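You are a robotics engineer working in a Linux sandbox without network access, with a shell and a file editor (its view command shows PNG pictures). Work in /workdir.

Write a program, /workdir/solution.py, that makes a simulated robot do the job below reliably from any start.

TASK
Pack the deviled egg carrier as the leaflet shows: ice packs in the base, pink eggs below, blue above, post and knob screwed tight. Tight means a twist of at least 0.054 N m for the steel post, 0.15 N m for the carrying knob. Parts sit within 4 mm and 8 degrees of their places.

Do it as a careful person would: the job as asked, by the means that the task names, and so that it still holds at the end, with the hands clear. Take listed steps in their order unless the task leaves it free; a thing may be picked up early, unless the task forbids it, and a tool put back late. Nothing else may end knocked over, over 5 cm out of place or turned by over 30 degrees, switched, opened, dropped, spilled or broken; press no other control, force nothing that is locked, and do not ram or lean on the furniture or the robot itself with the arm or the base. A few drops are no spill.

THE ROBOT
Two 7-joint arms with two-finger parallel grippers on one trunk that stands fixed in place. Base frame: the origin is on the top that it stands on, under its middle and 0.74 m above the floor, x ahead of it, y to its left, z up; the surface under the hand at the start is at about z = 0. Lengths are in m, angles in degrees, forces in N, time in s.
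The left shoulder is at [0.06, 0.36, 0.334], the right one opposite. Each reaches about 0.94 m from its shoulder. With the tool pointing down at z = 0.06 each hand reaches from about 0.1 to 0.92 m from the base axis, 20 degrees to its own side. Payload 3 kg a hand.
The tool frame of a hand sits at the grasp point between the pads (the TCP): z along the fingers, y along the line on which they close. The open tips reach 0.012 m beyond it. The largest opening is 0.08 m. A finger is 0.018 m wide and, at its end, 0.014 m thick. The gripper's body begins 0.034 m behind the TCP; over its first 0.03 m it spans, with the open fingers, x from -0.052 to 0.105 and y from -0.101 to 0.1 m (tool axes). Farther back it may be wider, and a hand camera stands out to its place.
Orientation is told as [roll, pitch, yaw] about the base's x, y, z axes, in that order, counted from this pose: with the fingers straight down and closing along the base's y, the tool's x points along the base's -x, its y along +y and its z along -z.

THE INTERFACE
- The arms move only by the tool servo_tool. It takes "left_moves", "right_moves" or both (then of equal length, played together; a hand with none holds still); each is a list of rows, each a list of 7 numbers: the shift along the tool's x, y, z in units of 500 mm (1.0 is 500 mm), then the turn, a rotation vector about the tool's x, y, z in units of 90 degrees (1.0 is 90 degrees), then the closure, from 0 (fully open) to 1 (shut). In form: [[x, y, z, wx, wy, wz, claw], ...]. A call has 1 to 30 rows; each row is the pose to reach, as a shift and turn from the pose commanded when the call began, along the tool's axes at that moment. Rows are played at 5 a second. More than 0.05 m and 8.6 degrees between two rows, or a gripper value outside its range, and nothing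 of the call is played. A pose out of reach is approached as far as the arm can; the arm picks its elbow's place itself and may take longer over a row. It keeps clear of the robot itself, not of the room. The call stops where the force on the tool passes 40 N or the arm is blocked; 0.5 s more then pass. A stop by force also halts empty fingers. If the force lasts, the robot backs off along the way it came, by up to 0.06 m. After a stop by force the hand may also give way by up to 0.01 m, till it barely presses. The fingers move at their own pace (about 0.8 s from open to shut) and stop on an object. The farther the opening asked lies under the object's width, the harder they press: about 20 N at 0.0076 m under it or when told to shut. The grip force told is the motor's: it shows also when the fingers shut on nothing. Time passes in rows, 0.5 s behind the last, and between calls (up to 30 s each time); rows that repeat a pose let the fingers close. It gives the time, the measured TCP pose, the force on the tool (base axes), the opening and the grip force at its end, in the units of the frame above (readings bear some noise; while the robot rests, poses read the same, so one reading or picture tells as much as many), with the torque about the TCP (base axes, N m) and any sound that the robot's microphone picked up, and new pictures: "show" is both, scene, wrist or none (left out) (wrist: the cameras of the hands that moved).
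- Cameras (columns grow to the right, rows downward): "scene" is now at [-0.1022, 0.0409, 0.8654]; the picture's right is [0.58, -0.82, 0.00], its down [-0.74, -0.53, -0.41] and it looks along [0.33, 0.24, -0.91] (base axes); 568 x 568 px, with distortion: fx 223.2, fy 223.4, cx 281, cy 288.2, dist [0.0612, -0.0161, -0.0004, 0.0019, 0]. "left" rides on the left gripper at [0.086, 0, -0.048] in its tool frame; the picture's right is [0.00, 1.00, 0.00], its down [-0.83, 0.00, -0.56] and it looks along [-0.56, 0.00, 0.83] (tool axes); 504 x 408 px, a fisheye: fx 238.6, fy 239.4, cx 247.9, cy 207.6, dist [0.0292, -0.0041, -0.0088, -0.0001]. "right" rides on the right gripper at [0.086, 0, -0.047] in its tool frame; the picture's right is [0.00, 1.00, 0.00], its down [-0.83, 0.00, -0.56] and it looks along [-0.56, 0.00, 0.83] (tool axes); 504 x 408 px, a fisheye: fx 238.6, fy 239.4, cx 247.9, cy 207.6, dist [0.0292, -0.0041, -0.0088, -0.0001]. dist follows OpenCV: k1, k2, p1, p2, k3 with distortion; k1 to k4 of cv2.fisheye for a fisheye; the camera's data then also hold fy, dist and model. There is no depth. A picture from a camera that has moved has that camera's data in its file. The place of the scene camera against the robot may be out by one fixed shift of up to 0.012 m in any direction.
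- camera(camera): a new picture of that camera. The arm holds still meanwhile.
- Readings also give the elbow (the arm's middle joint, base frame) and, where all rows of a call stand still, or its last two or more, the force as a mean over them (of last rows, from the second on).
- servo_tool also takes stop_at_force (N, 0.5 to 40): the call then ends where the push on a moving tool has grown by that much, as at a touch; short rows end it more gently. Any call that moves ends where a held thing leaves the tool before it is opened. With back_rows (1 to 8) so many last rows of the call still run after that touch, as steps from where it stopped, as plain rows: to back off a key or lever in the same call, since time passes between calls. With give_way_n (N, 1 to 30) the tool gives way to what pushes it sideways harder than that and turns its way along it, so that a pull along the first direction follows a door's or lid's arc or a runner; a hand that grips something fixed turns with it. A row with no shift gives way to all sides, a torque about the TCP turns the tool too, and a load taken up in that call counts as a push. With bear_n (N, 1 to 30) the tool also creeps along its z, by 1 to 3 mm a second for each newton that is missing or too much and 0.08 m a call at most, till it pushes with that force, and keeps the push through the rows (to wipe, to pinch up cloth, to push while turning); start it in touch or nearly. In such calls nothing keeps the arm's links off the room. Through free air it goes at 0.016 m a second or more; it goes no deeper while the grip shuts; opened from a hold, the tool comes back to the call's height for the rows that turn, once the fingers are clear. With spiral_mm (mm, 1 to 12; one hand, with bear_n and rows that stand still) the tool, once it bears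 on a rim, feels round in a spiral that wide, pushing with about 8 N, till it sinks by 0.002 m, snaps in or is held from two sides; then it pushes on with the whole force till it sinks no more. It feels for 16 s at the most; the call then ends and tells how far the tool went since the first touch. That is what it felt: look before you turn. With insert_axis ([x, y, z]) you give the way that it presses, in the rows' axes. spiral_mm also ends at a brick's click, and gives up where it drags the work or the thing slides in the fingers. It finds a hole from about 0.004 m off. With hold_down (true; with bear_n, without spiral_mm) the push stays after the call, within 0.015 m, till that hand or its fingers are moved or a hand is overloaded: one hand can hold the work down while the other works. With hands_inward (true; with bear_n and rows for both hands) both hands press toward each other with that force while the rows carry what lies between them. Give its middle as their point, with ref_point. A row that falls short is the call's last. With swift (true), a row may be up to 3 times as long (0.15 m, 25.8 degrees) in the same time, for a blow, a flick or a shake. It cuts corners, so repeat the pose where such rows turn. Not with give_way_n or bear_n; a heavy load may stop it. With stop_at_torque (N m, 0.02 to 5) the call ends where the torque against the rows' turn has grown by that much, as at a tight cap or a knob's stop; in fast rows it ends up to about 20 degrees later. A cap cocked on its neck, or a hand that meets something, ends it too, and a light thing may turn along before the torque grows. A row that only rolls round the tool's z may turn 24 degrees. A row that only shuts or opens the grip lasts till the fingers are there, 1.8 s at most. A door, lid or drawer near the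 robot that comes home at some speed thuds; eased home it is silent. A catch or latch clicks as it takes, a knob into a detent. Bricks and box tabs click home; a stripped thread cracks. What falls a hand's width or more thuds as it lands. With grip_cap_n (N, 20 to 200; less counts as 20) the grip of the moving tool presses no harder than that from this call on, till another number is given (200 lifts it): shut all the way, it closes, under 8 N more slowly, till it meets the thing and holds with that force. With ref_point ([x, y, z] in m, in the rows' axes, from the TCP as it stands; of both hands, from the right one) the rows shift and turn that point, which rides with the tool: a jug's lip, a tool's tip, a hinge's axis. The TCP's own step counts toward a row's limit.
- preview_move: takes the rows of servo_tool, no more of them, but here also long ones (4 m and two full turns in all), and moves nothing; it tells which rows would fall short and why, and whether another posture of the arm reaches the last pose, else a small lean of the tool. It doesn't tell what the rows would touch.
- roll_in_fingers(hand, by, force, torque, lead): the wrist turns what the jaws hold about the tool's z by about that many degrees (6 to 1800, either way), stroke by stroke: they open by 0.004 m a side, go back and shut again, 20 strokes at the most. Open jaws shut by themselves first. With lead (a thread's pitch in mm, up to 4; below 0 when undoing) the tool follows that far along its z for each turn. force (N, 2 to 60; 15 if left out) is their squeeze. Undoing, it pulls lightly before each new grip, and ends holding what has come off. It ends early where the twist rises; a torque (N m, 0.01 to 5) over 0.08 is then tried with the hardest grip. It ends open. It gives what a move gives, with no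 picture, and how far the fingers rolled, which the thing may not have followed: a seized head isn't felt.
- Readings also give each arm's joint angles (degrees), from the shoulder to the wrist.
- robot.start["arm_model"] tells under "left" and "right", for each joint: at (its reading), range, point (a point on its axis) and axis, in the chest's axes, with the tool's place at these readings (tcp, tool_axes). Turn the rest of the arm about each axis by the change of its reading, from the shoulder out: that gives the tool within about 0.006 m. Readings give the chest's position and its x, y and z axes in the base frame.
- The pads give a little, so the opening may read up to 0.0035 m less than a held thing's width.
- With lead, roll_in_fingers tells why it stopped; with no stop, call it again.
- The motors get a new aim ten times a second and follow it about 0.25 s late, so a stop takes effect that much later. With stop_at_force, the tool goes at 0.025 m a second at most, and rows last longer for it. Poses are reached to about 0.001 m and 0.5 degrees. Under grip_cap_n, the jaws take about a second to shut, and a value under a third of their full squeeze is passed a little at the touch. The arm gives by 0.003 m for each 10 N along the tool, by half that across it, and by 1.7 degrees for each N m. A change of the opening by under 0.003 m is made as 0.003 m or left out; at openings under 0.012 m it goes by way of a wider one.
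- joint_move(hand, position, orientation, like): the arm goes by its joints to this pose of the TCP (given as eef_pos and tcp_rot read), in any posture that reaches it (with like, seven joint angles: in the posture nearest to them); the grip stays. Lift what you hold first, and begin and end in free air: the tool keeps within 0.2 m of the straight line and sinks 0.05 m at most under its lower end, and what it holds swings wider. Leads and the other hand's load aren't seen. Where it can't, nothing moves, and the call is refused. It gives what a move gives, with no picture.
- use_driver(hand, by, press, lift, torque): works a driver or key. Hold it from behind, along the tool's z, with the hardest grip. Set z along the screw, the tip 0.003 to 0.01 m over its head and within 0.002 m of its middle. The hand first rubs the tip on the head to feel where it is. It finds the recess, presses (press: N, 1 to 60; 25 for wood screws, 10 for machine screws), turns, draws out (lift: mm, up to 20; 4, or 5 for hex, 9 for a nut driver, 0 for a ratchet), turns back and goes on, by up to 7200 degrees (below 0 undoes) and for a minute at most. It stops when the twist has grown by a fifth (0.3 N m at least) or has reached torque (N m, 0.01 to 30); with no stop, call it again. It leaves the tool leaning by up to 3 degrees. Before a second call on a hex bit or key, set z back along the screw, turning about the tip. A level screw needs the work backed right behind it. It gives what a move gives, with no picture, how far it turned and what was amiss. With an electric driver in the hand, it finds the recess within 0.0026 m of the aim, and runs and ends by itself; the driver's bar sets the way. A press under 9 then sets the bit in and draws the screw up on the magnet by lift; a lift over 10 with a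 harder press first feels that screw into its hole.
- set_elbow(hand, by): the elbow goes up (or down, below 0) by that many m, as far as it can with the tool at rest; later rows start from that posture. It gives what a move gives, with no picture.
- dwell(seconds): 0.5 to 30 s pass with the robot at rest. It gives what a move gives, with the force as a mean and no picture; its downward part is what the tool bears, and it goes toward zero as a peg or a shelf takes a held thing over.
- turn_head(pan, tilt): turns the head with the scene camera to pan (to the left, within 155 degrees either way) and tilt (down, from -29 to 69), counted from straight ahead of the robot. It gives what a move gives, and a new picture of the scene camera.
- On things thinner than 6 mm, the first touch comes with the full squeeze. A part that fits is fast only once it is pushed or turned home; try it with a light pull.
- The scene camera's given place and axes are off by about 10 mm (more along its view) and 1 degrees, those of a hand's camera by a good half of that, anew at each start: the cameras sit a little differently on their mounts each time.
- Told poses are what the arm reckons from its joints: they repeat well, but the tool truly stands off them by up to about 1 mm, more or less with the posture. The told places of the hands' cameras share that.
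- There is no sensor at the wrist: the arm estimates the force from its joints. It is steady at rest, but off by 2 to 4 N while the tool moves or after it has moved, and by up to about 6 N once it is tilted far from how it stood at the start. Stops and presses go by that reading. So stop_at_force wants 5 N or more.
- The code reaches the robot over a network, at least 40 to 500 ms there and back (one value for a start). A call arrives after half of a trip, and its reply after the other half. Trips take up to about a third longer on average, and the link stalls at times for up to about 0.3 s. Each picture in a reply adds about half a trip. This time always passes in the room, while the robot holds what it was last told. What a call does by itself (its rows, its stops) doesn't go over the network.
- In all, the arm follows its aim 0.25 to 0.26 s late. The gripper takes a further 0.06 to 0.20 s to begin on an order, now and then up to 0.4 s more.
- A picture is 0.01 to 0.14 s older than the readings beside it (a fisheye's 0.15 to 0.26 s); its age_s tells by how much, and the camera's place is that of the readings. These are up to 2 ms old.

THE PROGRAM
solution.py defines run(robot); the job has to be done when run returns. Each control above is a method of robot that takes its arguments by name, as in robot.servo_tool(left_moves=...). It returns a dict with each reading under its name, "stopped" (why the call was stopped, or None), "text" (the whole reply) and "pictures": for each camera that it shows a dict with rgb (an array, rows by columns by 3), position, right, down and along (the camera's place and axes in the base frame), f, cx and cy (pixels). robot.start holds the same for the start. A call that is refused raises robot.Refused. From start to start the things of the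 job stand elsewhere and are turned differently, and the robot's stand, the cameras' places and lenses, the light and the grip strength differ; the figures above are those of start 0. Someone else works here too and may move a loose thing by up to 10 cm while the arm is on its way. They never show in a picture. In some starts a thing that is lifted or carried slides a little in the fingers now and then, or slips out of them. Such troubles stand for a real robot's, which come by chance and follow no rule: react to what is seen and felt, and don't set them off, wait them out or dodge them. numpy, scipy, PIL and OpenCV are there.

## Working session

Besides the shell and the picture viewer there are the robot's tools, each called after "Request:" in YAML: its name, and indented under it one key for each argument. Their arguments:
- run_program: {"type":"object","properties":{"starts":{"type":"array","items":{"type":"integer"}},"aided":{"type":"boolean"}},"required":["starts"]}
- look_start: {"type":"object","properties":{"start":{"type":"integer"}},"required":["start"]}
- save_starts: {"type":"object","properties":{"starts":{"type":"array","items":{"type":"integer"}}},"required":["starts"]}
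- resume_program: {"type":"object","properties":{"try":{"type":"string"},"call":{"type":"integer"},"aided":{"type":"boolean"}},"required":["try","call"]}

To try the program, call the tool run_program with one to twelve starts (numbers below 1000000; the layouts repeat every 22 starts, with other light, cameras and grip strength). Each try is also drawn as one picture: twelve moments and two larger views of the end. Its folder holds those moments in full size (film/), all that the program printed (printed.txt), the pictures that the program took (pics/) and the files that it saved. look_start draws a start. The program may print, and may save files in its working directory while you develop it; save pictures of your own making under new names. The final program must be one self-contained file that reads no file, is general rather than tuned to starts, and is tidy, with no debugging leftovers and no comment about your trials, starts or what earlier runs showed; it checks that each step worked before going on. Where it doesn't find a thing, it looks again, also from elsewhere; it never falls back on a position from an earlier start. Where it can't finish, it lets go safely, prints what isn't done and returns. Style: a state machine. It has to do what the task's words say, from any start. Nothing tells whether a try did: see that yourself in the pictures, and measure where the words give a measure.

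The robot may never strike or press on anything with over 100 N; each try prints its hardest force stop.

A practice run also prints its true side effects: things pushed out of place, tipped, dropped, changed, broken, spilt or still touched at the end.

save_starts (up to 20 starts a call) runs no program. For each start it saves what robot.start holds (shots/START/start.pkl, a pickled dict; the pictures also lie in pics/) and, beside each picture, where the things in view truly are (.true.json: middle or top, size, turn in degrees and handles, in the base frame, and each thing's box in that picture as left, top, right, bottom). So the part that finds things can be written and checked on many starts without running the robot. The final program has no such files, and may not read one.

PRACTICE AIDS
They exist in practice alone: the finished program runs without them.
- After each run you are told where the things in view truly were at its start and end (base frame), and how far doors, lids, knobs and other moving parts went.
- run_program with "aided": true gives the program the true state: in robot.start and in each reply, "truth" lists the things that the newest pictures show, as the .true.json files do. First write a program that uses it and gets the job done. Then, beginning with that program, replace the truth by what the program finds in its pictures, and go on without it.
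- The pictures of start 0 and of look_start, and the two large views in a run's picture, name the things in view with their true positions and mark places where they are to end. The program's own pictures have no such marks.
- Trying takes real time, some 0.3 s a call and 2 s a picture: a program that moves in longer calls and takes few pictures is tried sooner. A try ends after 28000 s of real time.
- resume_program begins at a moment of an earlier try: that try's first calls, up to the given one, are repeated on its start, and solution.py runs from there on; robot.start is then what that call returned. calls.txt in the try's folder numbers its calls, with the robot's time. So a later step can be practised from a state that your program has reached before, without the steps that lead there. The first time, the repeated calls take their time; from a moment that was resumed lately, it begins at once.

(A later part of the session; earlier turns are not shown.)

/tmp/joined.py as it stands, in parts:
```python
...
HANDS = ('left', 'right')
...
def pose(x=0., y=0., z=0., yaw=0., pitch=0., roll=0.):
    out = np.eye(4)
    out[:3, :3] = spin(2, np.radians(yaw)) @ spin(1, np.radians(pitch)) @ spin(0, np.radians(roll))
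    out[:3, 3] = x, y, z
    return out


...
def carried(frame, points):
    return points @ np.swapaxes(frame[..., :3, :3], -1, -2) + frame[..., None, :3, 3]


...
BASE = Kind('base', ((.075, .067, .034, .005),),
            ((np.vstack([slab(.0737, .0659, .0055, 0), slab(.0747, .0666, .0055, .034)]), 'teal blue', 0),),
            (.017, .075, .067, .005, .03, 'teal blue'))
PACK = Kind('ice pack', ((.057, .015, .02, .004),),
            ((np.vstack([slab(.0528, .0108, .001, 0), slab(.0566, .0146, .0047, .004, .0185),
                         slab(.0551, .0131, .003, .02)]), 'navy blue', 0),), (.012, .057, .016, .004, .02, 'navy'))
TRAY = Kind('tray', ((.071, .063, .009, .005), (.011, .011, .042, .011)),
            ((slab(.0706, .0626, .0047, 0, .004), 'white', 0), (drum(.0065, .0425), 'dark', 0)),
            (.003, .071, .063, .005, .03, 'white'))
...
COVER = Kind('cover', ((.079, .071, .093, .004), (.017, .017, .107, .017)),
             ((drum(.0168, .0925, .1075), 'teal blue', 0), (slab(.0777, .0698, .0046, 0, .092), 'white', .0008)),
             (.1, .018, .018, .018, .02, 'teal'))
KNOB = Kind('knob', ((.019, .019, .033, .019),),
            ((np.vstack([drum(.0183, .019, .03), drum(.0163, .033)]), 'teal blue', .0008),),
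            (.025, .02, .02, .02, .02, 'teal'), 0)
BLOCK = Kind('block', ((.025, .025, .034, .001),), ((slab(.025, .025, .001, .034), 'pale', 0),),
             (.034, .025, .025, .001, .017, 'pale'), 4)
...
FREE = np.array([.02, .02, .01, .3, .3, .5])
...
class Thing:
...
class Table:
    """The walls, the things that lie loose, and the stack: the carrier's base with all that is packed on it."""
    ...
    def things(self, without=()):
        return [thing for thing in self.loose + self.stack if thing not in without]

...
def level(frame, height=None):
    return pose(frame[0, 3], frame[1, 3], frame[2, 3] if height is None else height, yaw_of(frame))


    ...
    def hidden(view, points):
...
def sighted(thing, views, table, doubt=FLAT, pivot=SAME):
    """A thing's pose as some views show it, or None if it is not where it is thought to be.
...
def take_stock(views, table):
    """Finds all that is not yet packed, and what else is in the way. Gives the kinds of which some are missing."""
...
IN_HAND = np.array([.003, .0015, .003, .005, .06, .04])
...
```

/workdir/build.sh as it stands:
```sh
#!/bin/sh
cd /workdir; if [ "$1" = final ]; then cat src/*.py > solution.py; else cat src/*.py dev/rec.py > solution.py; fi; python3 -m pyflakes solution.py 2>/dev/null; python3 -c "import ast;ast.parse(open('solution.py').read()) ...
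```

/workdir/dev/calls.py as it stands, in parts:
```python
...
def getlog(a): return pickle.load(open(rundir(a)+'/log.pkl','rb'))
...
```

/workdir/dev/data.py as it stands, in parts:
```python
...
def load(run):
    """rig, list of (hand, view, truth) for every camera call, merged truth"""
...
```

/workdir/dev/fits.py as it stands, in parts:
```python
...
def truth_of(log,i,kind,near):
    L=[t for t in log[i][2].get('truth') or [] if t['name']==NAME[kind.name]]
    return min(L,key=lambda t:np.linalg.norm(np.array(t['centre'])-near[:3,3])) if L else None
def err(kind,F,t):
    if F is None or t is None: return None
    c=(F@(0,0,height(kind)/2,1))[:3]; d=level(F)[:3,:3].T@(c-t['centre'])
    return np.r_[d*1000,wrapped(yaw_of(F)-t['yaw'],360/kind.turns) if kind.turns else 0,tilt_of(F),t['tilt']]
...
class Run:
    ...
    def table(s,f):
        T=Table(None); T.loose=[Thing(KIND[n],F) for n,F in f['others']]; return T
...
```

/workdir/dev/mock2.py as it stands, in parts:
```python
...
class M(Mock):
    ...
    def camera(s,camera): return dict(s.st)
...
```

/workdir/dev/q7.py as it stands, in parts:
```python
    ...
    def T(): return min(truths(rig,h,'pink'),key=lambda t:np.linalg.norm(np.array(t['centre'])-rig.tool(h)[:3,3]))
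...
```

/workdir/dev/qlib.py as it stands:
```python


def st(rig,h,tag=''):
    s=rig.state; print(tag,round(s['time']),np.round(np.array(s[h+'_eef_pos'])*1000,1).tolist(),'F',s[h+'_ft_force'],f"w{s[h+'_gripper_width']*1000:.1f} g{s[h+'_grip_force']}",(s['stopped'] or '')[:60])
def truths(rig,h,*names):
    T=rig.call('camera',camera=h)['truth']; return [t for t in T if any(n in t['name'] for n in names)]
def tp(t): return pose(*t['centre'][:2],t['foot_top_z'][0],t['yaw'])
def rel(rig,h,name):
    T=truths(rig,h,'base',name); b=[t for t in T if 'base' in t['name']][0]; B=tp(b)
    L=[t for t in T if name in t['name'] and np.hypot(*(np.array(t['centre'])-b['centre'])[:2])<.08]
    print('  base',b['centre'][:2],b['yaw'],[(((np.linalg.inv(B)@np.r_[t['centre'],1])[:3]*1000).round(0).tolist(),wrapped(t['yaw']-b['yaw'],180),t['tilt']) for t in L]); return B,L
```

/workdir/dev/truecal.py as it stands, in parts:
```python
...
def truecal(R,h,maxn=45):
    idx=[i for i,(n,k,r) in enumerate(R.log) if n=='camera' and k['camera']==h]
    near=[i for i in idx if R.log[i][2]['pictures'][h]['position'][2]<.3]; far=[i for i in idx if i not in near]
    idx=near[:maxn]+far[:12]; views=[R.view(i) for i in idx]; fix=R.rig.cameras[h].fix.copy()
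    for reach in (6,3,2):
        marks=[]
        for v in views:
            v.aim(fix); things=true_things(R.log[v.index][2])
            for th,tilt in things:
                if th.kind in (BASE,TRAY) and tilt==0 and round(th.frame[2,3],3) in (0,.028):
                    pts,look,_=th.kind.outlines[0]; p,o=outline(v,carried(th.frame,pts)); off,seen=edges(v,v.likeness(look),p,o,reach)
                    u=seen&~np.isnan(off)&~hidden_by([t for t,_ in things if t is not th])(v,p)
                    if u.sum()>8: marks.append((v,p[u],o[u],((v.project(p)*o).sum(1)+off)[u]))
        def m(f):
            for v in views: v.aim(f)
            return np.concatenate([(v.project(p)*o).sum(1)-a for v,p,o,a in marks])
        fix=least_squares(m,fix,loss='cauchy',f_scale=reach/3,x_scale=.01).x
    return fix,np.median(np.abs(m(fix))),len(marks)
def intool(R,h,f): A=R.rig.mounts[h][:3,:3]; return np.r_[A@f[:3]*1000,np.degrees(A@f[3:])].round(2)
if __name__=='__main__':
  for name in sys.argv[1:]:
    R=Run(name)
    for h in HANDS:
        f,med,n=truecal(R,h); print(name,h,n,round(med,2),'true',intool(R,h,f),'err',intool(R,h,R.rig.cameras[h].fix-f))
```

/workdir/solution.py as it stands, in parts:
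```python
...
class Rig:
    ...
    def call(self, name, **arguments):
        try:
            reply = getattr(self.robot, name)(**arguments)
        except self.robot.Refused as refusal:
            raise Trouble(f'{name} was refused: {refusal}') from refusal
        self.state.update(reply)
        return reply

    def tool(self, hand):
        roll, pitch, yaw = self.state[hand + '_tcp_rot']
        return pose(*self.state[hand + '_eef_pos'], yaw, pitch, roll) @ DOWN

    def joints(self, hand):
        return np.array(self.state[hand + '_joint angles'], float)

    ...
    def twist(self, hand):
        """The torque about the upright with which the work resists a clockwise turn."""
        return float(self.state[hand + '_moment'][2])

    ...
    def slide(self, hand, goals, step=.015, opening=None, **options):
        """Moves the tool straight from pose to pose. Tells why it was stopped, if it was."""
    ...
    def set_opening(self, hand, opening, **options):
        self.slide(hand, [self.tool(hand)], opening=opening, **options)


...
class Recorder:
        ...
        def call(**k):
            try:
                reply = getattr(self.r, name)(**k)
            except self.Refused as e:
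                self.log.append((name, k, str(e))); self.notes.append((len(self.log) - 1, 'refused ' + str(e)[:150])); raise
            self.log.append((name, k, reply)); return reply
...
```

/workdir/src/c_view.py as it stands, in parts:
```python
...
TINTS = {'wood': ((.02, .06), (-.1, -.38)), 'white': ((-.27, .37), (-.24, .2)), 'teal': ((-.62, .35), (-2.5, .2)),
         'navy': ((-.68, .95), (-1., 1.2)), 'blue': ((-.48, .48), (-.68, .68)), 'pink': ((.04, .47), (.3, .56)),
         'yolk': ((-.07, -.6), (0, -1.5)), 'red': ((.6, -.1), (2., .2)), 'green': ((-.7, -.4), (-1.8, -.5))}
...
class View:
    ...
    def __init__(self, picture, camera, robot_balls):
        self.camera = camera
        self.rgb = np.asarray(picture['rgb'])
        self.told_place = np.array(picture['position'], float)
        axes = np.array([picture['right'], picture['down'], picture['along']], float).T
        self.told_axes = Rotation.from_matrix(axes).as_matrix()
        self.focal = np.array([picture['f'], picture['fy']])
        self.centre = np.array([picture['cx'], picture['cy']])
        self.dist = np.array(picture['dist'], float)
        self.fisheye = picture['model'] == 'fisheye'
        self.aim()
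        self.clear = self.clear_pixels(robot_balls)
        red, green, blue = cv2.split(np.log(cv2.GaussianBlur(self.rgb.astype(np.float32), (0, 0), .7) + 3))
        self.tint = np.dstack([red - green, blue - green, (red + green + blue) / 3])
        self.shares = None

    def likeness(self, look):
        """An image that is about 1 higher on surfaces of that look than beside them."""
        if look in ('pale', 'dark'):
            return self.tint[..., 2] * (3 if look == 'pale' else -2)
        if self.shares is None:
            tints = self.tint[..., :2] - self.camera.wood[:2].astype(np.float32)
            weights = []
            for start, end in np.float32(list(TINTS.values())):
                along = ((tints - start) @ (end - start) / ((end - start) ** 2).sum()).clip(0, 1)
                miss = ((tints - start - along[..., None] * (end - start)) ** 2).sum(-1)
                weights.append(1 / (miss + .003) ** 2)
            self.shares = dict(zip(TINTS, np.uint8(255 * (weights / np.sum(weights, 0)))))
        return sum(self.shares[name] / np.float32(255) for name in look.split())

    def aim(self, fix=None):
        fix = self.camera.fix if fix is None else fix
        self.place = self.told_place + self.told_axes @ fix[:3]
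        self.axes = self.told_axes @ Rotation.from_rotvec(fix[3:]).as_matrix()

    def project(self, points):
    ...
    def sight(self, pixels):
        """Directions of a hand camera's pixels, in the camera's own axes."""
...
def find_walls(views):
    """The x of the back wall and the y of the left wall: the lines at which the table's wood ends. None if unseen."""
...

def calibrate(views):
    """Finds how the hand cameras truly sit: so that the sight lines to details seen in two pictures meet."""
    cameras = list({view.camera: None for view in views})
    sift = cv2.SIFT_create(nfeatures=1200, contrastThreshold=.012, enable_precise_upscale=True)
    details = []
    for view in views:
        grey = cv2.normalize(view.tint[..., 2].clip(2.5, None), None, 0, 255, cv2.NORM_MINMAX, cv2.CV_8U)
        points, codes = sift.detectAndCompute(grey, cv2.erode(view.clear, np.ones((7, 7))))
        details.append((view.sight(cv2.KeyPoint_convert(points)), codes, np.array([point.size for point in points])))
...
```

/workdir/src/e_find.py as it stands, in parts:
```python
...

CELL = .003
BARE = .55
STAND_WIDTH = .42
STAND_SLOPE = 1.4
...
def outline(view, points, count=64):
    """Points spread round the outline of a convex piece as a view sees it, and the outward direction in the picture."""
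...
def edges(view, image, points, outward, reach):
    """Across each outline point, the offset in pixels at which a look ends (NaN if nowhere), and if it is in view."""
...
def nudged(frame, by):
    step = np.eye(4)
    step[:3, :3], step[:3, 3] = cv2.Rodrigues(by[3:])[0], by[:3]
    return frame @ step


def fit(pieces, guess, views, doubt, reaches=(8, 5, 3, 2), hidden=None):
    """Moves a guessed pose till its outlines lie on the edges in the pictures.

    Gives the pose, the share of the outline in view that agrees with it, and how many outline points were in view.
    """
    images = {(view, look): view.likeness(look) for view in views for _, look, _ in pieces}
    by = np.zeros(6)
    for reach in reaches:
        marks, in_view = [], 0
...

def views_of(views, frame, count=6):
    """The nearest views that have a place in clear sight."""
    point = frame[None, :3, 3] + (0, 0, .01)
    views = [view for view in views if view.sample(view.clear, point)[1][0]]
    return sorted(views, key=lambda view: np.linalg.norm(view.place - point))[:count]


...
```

```bash
cd /workdir; export OMP_NUM_THREADS=1; python3 - <<'EOF'
import re
p='src/c_view.py'; s=open(p).read()
s=s[:s.index('def calibrate(views):')].rstrip()+'\n'
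open(p,'w').write(s)
p='src/e_find.py'; s=open(p).read()
a=s.index('def fit(pieces'); b=s.index('def views_of')
s=s[:a]+'''def marks_of(pieces, frame, views, reach, hidden=None):
    """The edges that lie near a thing's outlines, view by view; and how many outline points are in view."""
    marks, in_view = [], 0
    for view, (corners, look, roughness) in itertools.product(views, pieces):
        points, outward = outline(view, carried(frame, corners))
        offsets, seen = edges(view, view.likeness(look), points, outward, reach)
        if hidden is not None:
            seen &= ~hidden(view, points)
        used = seen & ~np.isnan(offsets)
        in_view += int(seen.sum())
        slack = np.hypot(1, roughness * view.focal[0] / np.linalg.norm(points.mean(0) - view.place))
        aims, outward = ((view.project(points) * outward).sum(1) + offsets) / slack, outward / slack
        marks.append((view, carried(np.linalg.inv(frame), points[used]), outward[used], aims[used]))
    return marks, in_view


def misses(marks, frame):
    """By how many pixels a thing's outlines miss those edges if it has a given pose."""
    return np.concatenate([(view.project(carried(frame, own)) * outward).sum(1) - aims
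                           for view, own, outward, aims in marks] + [[]])


def fit(pieces, guess, views, doubt, reaches=(8, 5, 3, 2), hidden=None):
    """Moves a guessed pose till its outlines lie on the edges in the pictures.

    Gives the pose, the share of the outline in view that agrees with it, and how many outline points were in view.
    """
    by = np.zeros(6)
    for reach in reaches:
        marks, in_view = marks_of(pieces, nudged(guess, by), views, reach, hidden)
        miss = misses(marks, nudged(guess, by))
        slopes = np.column_stack([(misses(marks, nudged(guess, by + step)) - miss) / 1e-5 for step in np.eye(6) * 1e-5])
        step = np.zeros(6)
        for tolerance in np.geomspace(reach, reach / 4, 5):
            weighted = slopes.T / (1 + ((miss + slopes @ step) / tolerance) ** 2) ** 2 / 4
            step = -np.linalg.solve(weighted @ slopes + np.diag(doubt ** -2), weighted @ miss + by / doubt ** 2)
        by = by + step
    frame = nudged(guess, by)
    return frame, float((np.abs(misses(marks, frame)) < 1.2).sum() / max(in_view, 1)), in_view


def shared_details(views):
    """For details that two views show: the numbers of both views, and the sight lines in their cameras' axes."""
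    sift = cv2.SIFT_create(nfeatures=1200, contrastThreshold=.012, enable_precise_upscale=True)
    details, pairs = [], []
    for view in views:
        grey = cv2.normalize(view.tint[..., 2].clip(2.5, None), None, 0, 255, cv2.NORM_MINMAX, cv2.CV_8U)
        points, codes = sift.detectAndCompute(grey, cv2.erode(view.clear, np.ones((7, 7))))
        details.append((view.sight(cv2.KeyPoint_convert(points)), codes, np.array([point.size for point in points])))
    for a, b in itertools.combinations(range(len(views)), 2):
        for best, second in cv2.BFMatcher().knnMatch(details[a][1], details[b][1], k=2):
            if best.distance < .75 * second.distance and details[a][2][best.queryIdx] < 9:
                pairs.append((a, b, *details[a][0][best.queryIdx], *details[b][0][best.trainIdx]))
    return np.array(pairs).reshape(-1, 8)


def calibrate(views, pairs, things=()):
    """Finds how the hand cameras truly sit: so that the sight lines to shared details meet.

    That leaves their height open. It is settled by things that stand on the table, whose places are refined as well.
    """
    cameras = list({view.camera: None for view in views})
    a, b = pairs[:, :2].T.astype(int)

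    def unpacked(values):
        fixes, slips = values[:6 * len(cameras)].reshape(-1, 6), values[6 * len(cameras):].reshape(-1, 3)
        for view in views:
            view.camera.fix = fixes[cameras.index(view.camera)]
            view.aim()
        return [level(thing.frame, 0.) @ pose(x, y, 0, 1000 * turn) for thing, (x, y, turn) in zip(things, slips)]

    def all_misses(values):
        frames = unpacked(values)
        places, axes = np.array([view.place for view in views]), np.array([view.axes for view in views])
        first, second = np.einsum('nij,nj->ni', axes[a], pairs[:, 2:5]), np.einsum('nij,nj->ni', axes[b], pairs[:, 5:])
        span = places[b] - places[a]
        scale = np.sqrt((np.cross(first, span) ** 2 + np.cross(second, span) ** 2).sum(1) + 1e-12)
        return np.concatenate([(np.cross(first, second) * span).sum(1) / scale * views[0].focal[0], values * 10]
                              + [EDGE_WEIGHT * misses(each, frame) for each, frame in zip(marks, frames)])

    values = np.concatenate([camera.fix for camera in cameras] + [np.zeros(3 * len(things))])
    for tolerance in (1, .5, .3) if things else (4, 2, 1, .5, .3):
        marks = [marks_of(thing.kind.outlines[:1], frame, views_of(views, frame, 12), 1.5 + 2 * tolerance)[0]
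                 for thing, frame in zip(things, unpacked(values))]
        values = least_squares(all_misses, values, loss='cauchy', f_scale=tolerance, x_scale=.01, ftol=1e-4).x
    for thing, frame in zip(things, unpacked(values)):
        thing.frame = frame


'''+s[b:]
s=s.replace("CELL = .003\n","CELL = .003\nEDGE_WEIGHT = .5\n")
open(p,'w').write(s)
p='src/c_view.py'; s=open(p).read()
s=s.replace('''    def aim(self, fix=None):
        fix = self.camera.fix if fix is None else fix
        self.place = self.told_place + self.told_axes @ fix[:3]
        self.axes = self.told_axes @ Rotation.from_rotvec(fix[3:]).as_matrix()
''','''    def aim(self):
        self.place = self.told_place + self.told_axes @ self.camera.fix[:3]
        self.axes = self.told_axes @ cv2.Rodrigues(self.camera.fix[3:])[0]
''')
s=s.replace('''        self.shares = None

    def likeness(self, look):
        """An image that is about 1 higher on surfaces of that look than beside them."""
        if look in ('pale', 'dark'):
            return self.tint[..., 2] * (3 if look == 'pale' else -2)
        if self.shares is None:
            tints = self.tint[..., :2] - self.camera.wood[:2].astype(np.float32)
            weights = []
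            for start, end in np.float32(list(TINTS.values())):
                along = ((tints - start) @ (end - start) / ((end - start) ** 2).sum()).clip(0, 1)
                miss = ((tints - start - along[..., None] * (end - start)) ** 2).sum(-1)
                weights.append(1 / (miss + .003) ** 2)
            self.shares = dict(zip(TINTS, np.uint8(255 * (weights / np.sum(weights, 0)))))
        return sum(self.shares[name] / np.float32(255) for name in look.split())
''','''        self.looks = {'pale': 3 * self.tint[..., 2], 'dark': -2 * self.tint[..., 2]}

    @cached_property
    def shares(self):
        """For each material, how likely each pixel is to show it."""
        tints, weights = self.tint[..., :2] - self.camera.wood[:2].astype(np.float32), []
        for start, end in np.float32(list(TINTS.values())):
            along = ((tints - start) @ (end - start) / ((end - start) ** 2).sum()).clip(0, 1)
            miss = ((tints - start - along[..., None] * (end - start)) ** 2).sum(-1)
            weights.append(1 / (miss + .003) ** 2)
        return dict(zip(TINTS, np.uint8(255 * (weights / np.sum(weights, 0)))))

    def likeness(self, look):
        """An image that is about 1 higher on surfaces of that look than beside them."""
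        if look not in self.looks:
            self.looks[look] = sum(self.shares[name] / np.float32(255) for name in look.split())
        return self.looks[look]
''')
open(p,'w').write(s)
p='dev/truecal.py'; s=open(p).read()
s=s.replace("v.aim(fix); things","v.camera.fix=fix; v.aim(); things").replace("for v in views: v.aim(f)","for v in views: v.camera.fix=f; v.aim()")
s=s[:s.index("if __name__")]+'''if __name__=='__main__':
  for name in sys.argv[1:]:
    R=Run(name); old={h:R.rig.cameras[h].fix.copy() for h in HANDS}; f=R.dir+'/true.pkl'
    if not os.path.exists(f): pickle.dump({h:truecal(R,h)[0] for h in HANDS},open(f,'wb'))
    true=pickle.load(open(f,'rb')); n=R.dev['notes'][0][0]
    S=[R.view(i) for i in range(n+1) if R.log[i][0]=='camera']
    for h in HANDS: R.rig.cameras[h].fix=np.zeros(6)
    t=time.time(); pairs=shared_details(S); calibrate(S,pairs); T=Table(find_walls(S)); take_stock(S,T); t1=time.time()-t
    first={h:R.rig.cameras[h].fix.copy() for h in HANDS}
    for kinds,w in (((BASE,TRAY),.5),((BASE,TRAY,PACK,BLOCK,COVER,KNOB),.5),((BASE,TRAY,PACK,BLOCK,COVER,KNOB),1.)):
        for h in HANDS: R.rig.cameras[h].fix=first[h].copy()
        calibrate.__globals__['EDGE_WEIGHT']=w
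        t=time.time(); calibrate(S,pairs,[Thing(x.kind,x.frame) for x in T.things() if x.kind in kinds])
        print(name,len(kinds),w,f'{t1:.0f} {time.time()-t:.1f}s',*[intool(R,h,R.rig.cameras[h].fix-true[h]) for h in HANDS])
'''
open(p,'w').write(s)
EOF
python3 dev/truecal.py 031_start0 031_start18 > /tmp/a.txt & python3 dev/truecal.py 031_start7 031_start2; wait; cat /tmp/a.txt
```

```text
031_start7 2 0.5 7 0.4s [-0.58  0.45 -1.04  0.13  0.04  0.17] [ 0.62  0.48 -0.72  0.05  0.11  0.01]
031_start7 6 0.5 7 1.2s [-0.53  0.41 -1.06  0.13  0.03  0.16] [ 0.78  0.31 -0.82  0.03  0.1  -0.01]
031_start7 6 1.0 7 1.7s [-0.47  0.56 -0.92  0.13  0.02  0.17] [ 0.87  0.21 -0.53  0.01  0.08 -0.01]
031_start2 2 0.5 8 0.4s [-0.27 -0.55 -0.36 -0.05 -0.01  0.02] [ 0.12  0.45 -0.67 -0.1  -0.03  0.12]
031_start2 6 0.5 8 1.8s [-0.52 -0.32 -0.61 -0.04  0.02  0.04] [-0.06  0.19 -0.97 -0.11  0.01  0.1 ]
031_start2 6 1.0 8 1.8s [-0.82  0.55 -0.67  0.02  0.06  0.1 ] [-0.37 -0.   -0.95 -0.11  0.05  0.07]
031_start0 2 0.5 8 0.5s [-1.    2.55 -0.2   0.24  0.09  0.33] [ 0.67 -0.11 -2.11 -0.05 -0.02  0.04]
031_start0 6 0.5 8 1.8s [-1.09  2.37 -0.76  0.23  0.13  0.33] [ 0.73 -0.12 -2.45 -0.05 -0.01  0.04]
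031_start0 6 1.0 8 2.2s [-1.01  2.25 -0.61  0.23  0.11  0.29] [ 0.71 -0.07 -2.2  -0.05 -0.03  0.03]
031_start18 2 0.5 7 0.4s [ 0.14 -0.73 -1.09 -0.04  0.01 -0.01] [-0.41  1.59 -1.07  0.14  0.12  0.18]
031_start18 6 0.5 7 2.0s [ 0.19 -0.74 -1.35 -0.05  0.01 -0.  ] [-0.33  1.52 -1.27  0.13  0.12  0.17]
031_start18 6 1.0 7 2.0s [ 0.3  -0.59 -1.22 -0.04 -0.01  0.02] [-0.21  1.4  -0.98  0.12  0.09  0.15]
```

```bash
cd /workdir; export OMP_NUM_THREADS=1; cat > dev/replay.py <<'EOF'
"""replay.py RUN[,RUN] [true|own] [filters]: redoes the close fits with the current code; errors by group."""
import sys; sys.path.insert(0,'/workdir/dev')
from fits import *
from collections import defaultdict
G=defaultdict(list)
for name in sys.argv[1].split(','):
    R=Run(name)
    if sys.argv[2]=='true':
        for h,f in pickle.load(open(R.dir+'/true.pkl','rb')).items(): R.rig.cameras[h].fix=f
    for j,f in enumerate(R.fits):
        if len(f['views'])!=1: continue
        i=f['views'][0]; kind=KIND[f['kind']]; t=truth_of(R.log,i,kind,f['guess']); key=(f['state'],'held' if f['held'] else '',f['kind'],{1:'p',2:'p',3:'t',9:'u'}.get(f['step'],'') if kind is BASE else '')
        if t is None or not all(w in ' '.join(key) for w in sys.argv[3:]): continue
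        th=Thing(kind,f['guess']); T=R.table(f); a=f.get('args',())
        if 'args' not in f: a=(IN_HAND,) if f['held'] else (FREE/4,) if f['state']=='check' and kind not in (BASE,TRAY) else ()
        out=sighted(th,[R.view(i)],T,*a); G[key].append(err(kind,out,t))
for key,E in sorted(G.items()):
    A=np.abs([e for e in E if e is not None]).reshape(-1,6)
    print(f"{' '.join(key):28s} n{len(E):3d} none {len(E)-len(A)}",*(('rms',np.sqrt((A[:,:4]**2).mean(0)).round(1),'max',A[:,:4].max(0).round(1)) if len(A) else ()))
EOF
python3 dev/replay.py 031_start0,031_start7,031_start18,031_start2 own > /tmp/a.txt & python3 dev/replay.py 031_start0,031_start7,031_start18,031_start2 true > /tmp/b.txt; wait; cat /tmp/a.txt; echo; cat /tmp/b.txt
```

```text
check  base p                n  8 none 0 rms [2.2 1.6 0.5 0.6] max [5.8 3.9 1.  1.4]
check  base t                n  4 none 0 rms [1.7 0.9 0.3 0.1] max [2.2 1.4 0.5 0.2]
check  base u                n  4 none 4
check  ice pack              n  8 none 0 rms [3.1 1.4 2.2 1.5] max [6.4 2.4 3.9 3.4]
check  pink egg              n 16 none 0 rms [1.4 1.  1.3 1.3] max [3.8 2.1 2.6 2.7]
check  tray                  n 24 none 0 rms [1.4 0.9 1.2 0.8] max [2.3 2.3 3.5 2.9]
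press  base t                n 12 none 0 rms [1.3 1.6 0.2 0.3] max [1.9 3.9 0.4 0.7]
put  base p                  n 13 none 0 rms [1.7 4.1 0.5 0.6] max [5.7 5.8 0.9 1. ]
put  base t                  n 10 none 0 rms [1.2 0.8 0.2 0.9] max [2.4 1.3 0.4 1.8]
put  base u                  n  4 none 0 rms [1.1 1.2 0.6 1.3] max [1.3 2.  0.9 2.2]
put  blue egg                n  2 none 0 rms [0.8 2.5 0.5 1.2] max [1.1 3.6 0.6 1.7]
put  ice pack                n  1 none 0 rms [0.5 1.1 0.  0.3] max [0.5 1.1 0.  0.3]
put  pink egg                n  6 none 0 rms [1.5 0.7 0.5 6.6] max [ 3.4  1.1  0.6 16.2]
put  tray                    n 20 none 0 rms [1.8 1.  0.6 1.6] max [4.4 2.2 1.  4. ]
put held base t              n  4 none 0 rms [1.  1.5 2.5 0.5] max [1.  2.1 3.6 1. ]
put held blue egg            n  2 none 0 rms [0.7 2.7 1.4 1.2] max [0.9 3.4 2.  1.7]
put held ice pack            n 14 none 0 rms [0.9 1.2 2.3 0.7] max [2.5 2.5 3.6 1. ]
put held pink egg            n 22 none 7 rms [2.4 1.1 0.9 6.6] max [ 5.   2.7  2.7 24.1]
put held post                n  4 none 2 rms [0.3 0.9 0.7 0. ] max [0.4 1.2 1.  0. ]
put held tray                n 10 none 0 rms [1.2 0.8 2.3 0.4] max [2.8 1.5 3.1 0.9]
screw  tray                  n  8 none 0 rms [1.3 0.7 0.6 0.3] max [1.9 1.4 0.9 0.5]
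take  base t                 n  4 none 0 rms [0.5 1.  0.6 0.4] max [0.6 1.4 1.  0.6]
take  blue egg               n  2 none 0 rms [1.  2.2 0.4 1.5] max [1.4 3.1 0.5 2. ]
take  ice pack               n 14 none 0 rms [1.1 1.2 0.3 0.5] max [2.5 2.2 0.4 1.2]
take  pink egg               n 31 none 0 rms [1.7 0.7 0.6 4.8] max [ 4.2  1.8  1.2 23. ]
take  tray                   n 10 none 0 rms [1.2 1.2 0.7 1.4] max [2.1 2.3 1.  3. ]

check  base p                n  8 none 0 rms [1.8 0.3 0.4 0.3] max [4.9 0.8 0.7 0.7]
check  base t                n  4 none 0 rms [0.6 0.7 0.2 0.1] max [1.  1.2 0.4 0.1]
check  base u                n  4 none 4
check  ice pack              n  8 none 0 rms [3.  0.4 2.5 0.8] max [6.3 0.8 4.  1.2]
check  pink egg              n 16 none 0 rms [0.9 0.7 1.5 1.5] max [2.6 1.4 2.6 3.6]
check  tray                  n 24 none 0 rms [0.8 0.6 0.5 0.2] max [2.  1.5 1.  0.3]
press  base t                n 12 none 0 rms [0.6 1.2 0.2 0.3] max [1.  3.2 0.4 0.4]
put  base p                  n 13 none 0 rms [1.2 0.9 0.5 0.4] max [3.6 2.7 0.9 1.2]
put  base t                  n 10 none 0 rms [0.8 0.8 0.2 0.3] max [1.8 2.  0.4 0.7]
put  base u                  n  4 none 0 rms [0.8 1.5 0.6 0.7] max [1.4 1.6 0.9 1. ]
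put  blue egg                n  2 none 0 rms [0.6 0.9 0.6 1.2] max [0.8 1.3 0.6 1.7]
put  ice pack                n  1 none 0 rms [0.1 0.4 0.  0.3] max [0.1 0.4 0.  0.3]
put  pink egg                n  6 none 0 rms [0.7 0.7 0.6 7.6] max [ 1.6  1.1  0.6 18.2]
put  tray                    n 20 none 0 rms [1.  0.7 0.6 0.4] max [2.6 1.4 1.1 1.5]
put held base t              n  4 none 0 rms [0.6 1.8 1.  0.5] max [1.1 2.9 1.8 0.6]
put held blue egg            n  2 none 0 rms [0.8 1.  0.3 1.3] max [1.1 1.4 0.5 1.8]
put held ice pack            n 14 none 0 rms [0.8 0.6 1.  0.4] max [2.5 1.4 2.3 0.7]
put held pink egg            n 22 none 4 rms [1.3 0.6 0.9 6. ] max [ 2.6  1.   2.  24.1]
put held post                n  4 none 2 rms [0.1 0.2 0.8 0. ] max [0.1 0.2 0.9 0. ]
put held tray                n 10 none 0 rms [0.6 0.6 0.4 0.4] max [1.1 1.1 0.7 0.6]
screw  tray                  n  8 none 0 rms [0.7 0.6 0.6 0.3] max [1.3 1.  0.9 0.5]
take  base t                 n  4 none 0 rms [0.9 1.3 0.5 0.3] max [1.5 2.3 0.7 0.5]
take  blue egg               n  2 none 0 rms [0.3 1.2 0.5 0.3] max [0.5 1.6 0.5 0.4]
take  ice pack               n 14 none 0 rms [0.7 0.6 0.2 0.4] max [1.4 1.1 0.4 1.1]
take  pink egg               n 31 none 0 rms [0.9 0.6 0.7 5.2] max [ 2.9  1.4  2.  24.1]
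take  tray                   n 10 none 0 rms [0.5 0.8 0.6 0.4] max [0.8 1.4 0.9 0.5]
```

```bash
cd /workdir; export OMP_NUM_THREADS=1; python3 dev/calls.py 031_start0 603 616 | cut -c1-210; grep -h "rolled" -r runs/031_start{7,18}/printed.txt; python3 - <<'EOF'
import sys; sys.path.insert(0,'dev')
from fits import *
for name in ('031_start0','031_start7','031_start18','031_start2'):
    log=getlog(name); print(name,[[x for x in r['text'].split('\n') if 'rolled' in x or 'strokes' in x] for n,k,r in log if n=='roll_in_fingers'])
EOF
cat > dev/q8.py <<'EOF'
def probe(packer):
    rig=packer.rig; h=min(HANDS,key=lambda h:rig.tool(h)[2,3]); home=rig.tool(h); q=rig.joints(h)
    def yaws():
        T=truths(rig,h,'post','tray'); return [(t['name'][:5],t['yaw'],t['centre'][2]) for t in T if np.hypot(*(np.array(t['centre'])-home[:3,3])[:2])<.02]
    print(yaws())
    for n in range(5):
        m=[rig.twist(h)]; rig.set_opening(h,0.); m.append(rig.twist(h))
        for k in range(5):
            rig.slide(h,[rig.tool(h)@pose(yaw=10)]); m.append(rig.twist(h))
        rig.call('dwell',seconds=2); m.append(rig.twist(h))
        rig.set_opening(h,.033); m.append(rig.twist(h)); y=yaws()
        rig.slide(h,[home@pose(yaw=-10)]); rig.slide(h,[home]); print(m,y)
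    m=[]
    for k in range(5):
        rig.slide(h,[rig.tool(h)@pose(yaw=10)]); m.append(rig.twist(h))
    print('open',m); rig.slide(h,[home])
    for tq in (.1,.1,.15,.2):
        r=rig.call('roll_in_fingers',hand=h,by=180,force=15,torque=tq,lead=.01); print(tq,r['stopped'],[x for x in r['text'].split('\n') if 'rolled' in x or 'strokes' in x],yaws())
        rig.asked[h]=.033; rig.slide(h,[home])
EOF
./build.sh; cat dev/qlib.py dev/q8.py >> solution.py
```

```text
603 1068 joint l  p [402.2, 459.4, 159.1] [-0.1, 0.0, -36.4] F [0.2, 1.6, -0.7] w33.4 g0.1  
604 1070 servo l 3r [0, 0, 36] w33 stop7.0 p [402.0, 459.1, 123.0] [0.0, 0.0, -36.4] F [-1.4, 1.9, 0.1] w33.4 g0.0  
605 1118 roll_ l  p [402.7, 457.1, 120.7] [0.2, -0.5, -36.5] F [-0.1, -0.1, -1.5] w19.4 g0.2  ['fingers rolled: 720.0', 'strokes: 6']
606 1119 servo l 1r [0, 0, 0] w33  p [402.7, 457.1, 120.7] [0.2, -0.5, -36.5] F [0.2, -0.2, -1.8] w33.4 g0.0  
607 1120 joint l  p [402.9, 457.1, 120.7] [-0.1, 0.1, -36.5] F [0.0, -0.3, -0.7] w33.4 g0.1  
608 1155 roll_ l  p [402.6, 457.1, 119.1] [0.0, 0.0, -5.7] F [-1.8, -0.3, -2.8] w19.8 g0.1 the twist at the wrist rose to the torque asked for ['fingers rolled: 375.0', 'strokes: 5']
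609 1156 servo l 1r [0, 0, 0] w33  p [402.6, 457.1, 119.0] [0.0, 0.0, -5.7] F [-1.7, -0.2, -2.9] w33.6 g0.0  
610 1158 joint l  p [402.6, 457.0, 118.9] [0.0, 0.0, -36.4] F [-0.6, 2.4, -2.7] w33.6 g0.1  
611 1159 servo l 1r [0, 0, 0] w0  p [402.5, 457.0, 118.8] [0.0, 0.0, -36.5] F [-0.4, 1.5, -2.5] w11.8 g20.4  
612 1160 servo l 6r [0, 0, 0] w0 bear6 p [402.8, 456.5, 117.5] [-0.1, 0.1, -76.3] F [-2.6, 1.2, 4.6] w11.6 g20.0  
613 1162 servo l 1r [0, 0, 0] w33  p [402.7, 456.5, 117.5] [0.0, 0.1, -76.4] F [-0.8, 2.7, -0.8] w33.6 g0.1  
614 1164 servo l 4r [0, 0, -30] w33  p [402.8, 456.8, 145.7] [0.0, 0.1, -76.3] F [-0.2, 2.5, -4.0] w33.6 g0.0  
615 1165 joint l  p [402.9, 456.5, 192.4] [0.0, 0.1, -76.4] F [0.0, 0.6, -0.2] w33.6 g0.0  
616 cam
031_start0 [['fingers rolled: 720.0', 'strokes: 6'], ['fingers rolled: 375.0', 'strokes: 5']]
031_start7 [['fingers rolled: 720.0', 'strokes: 6'], ['fingers rolled: 354.0', 'strokes: 5']]
031_start18 [['fingers rolled: 720.0', 'strokes: 5'], ['fingers rolled: 364.0', 'strokes: 5']]
031_start2 [['fingers rolled: 720.0', 'strokes: 6'], ['fingers rolled: 359.0', 'strokes: 5']]
1955 solution.py
```

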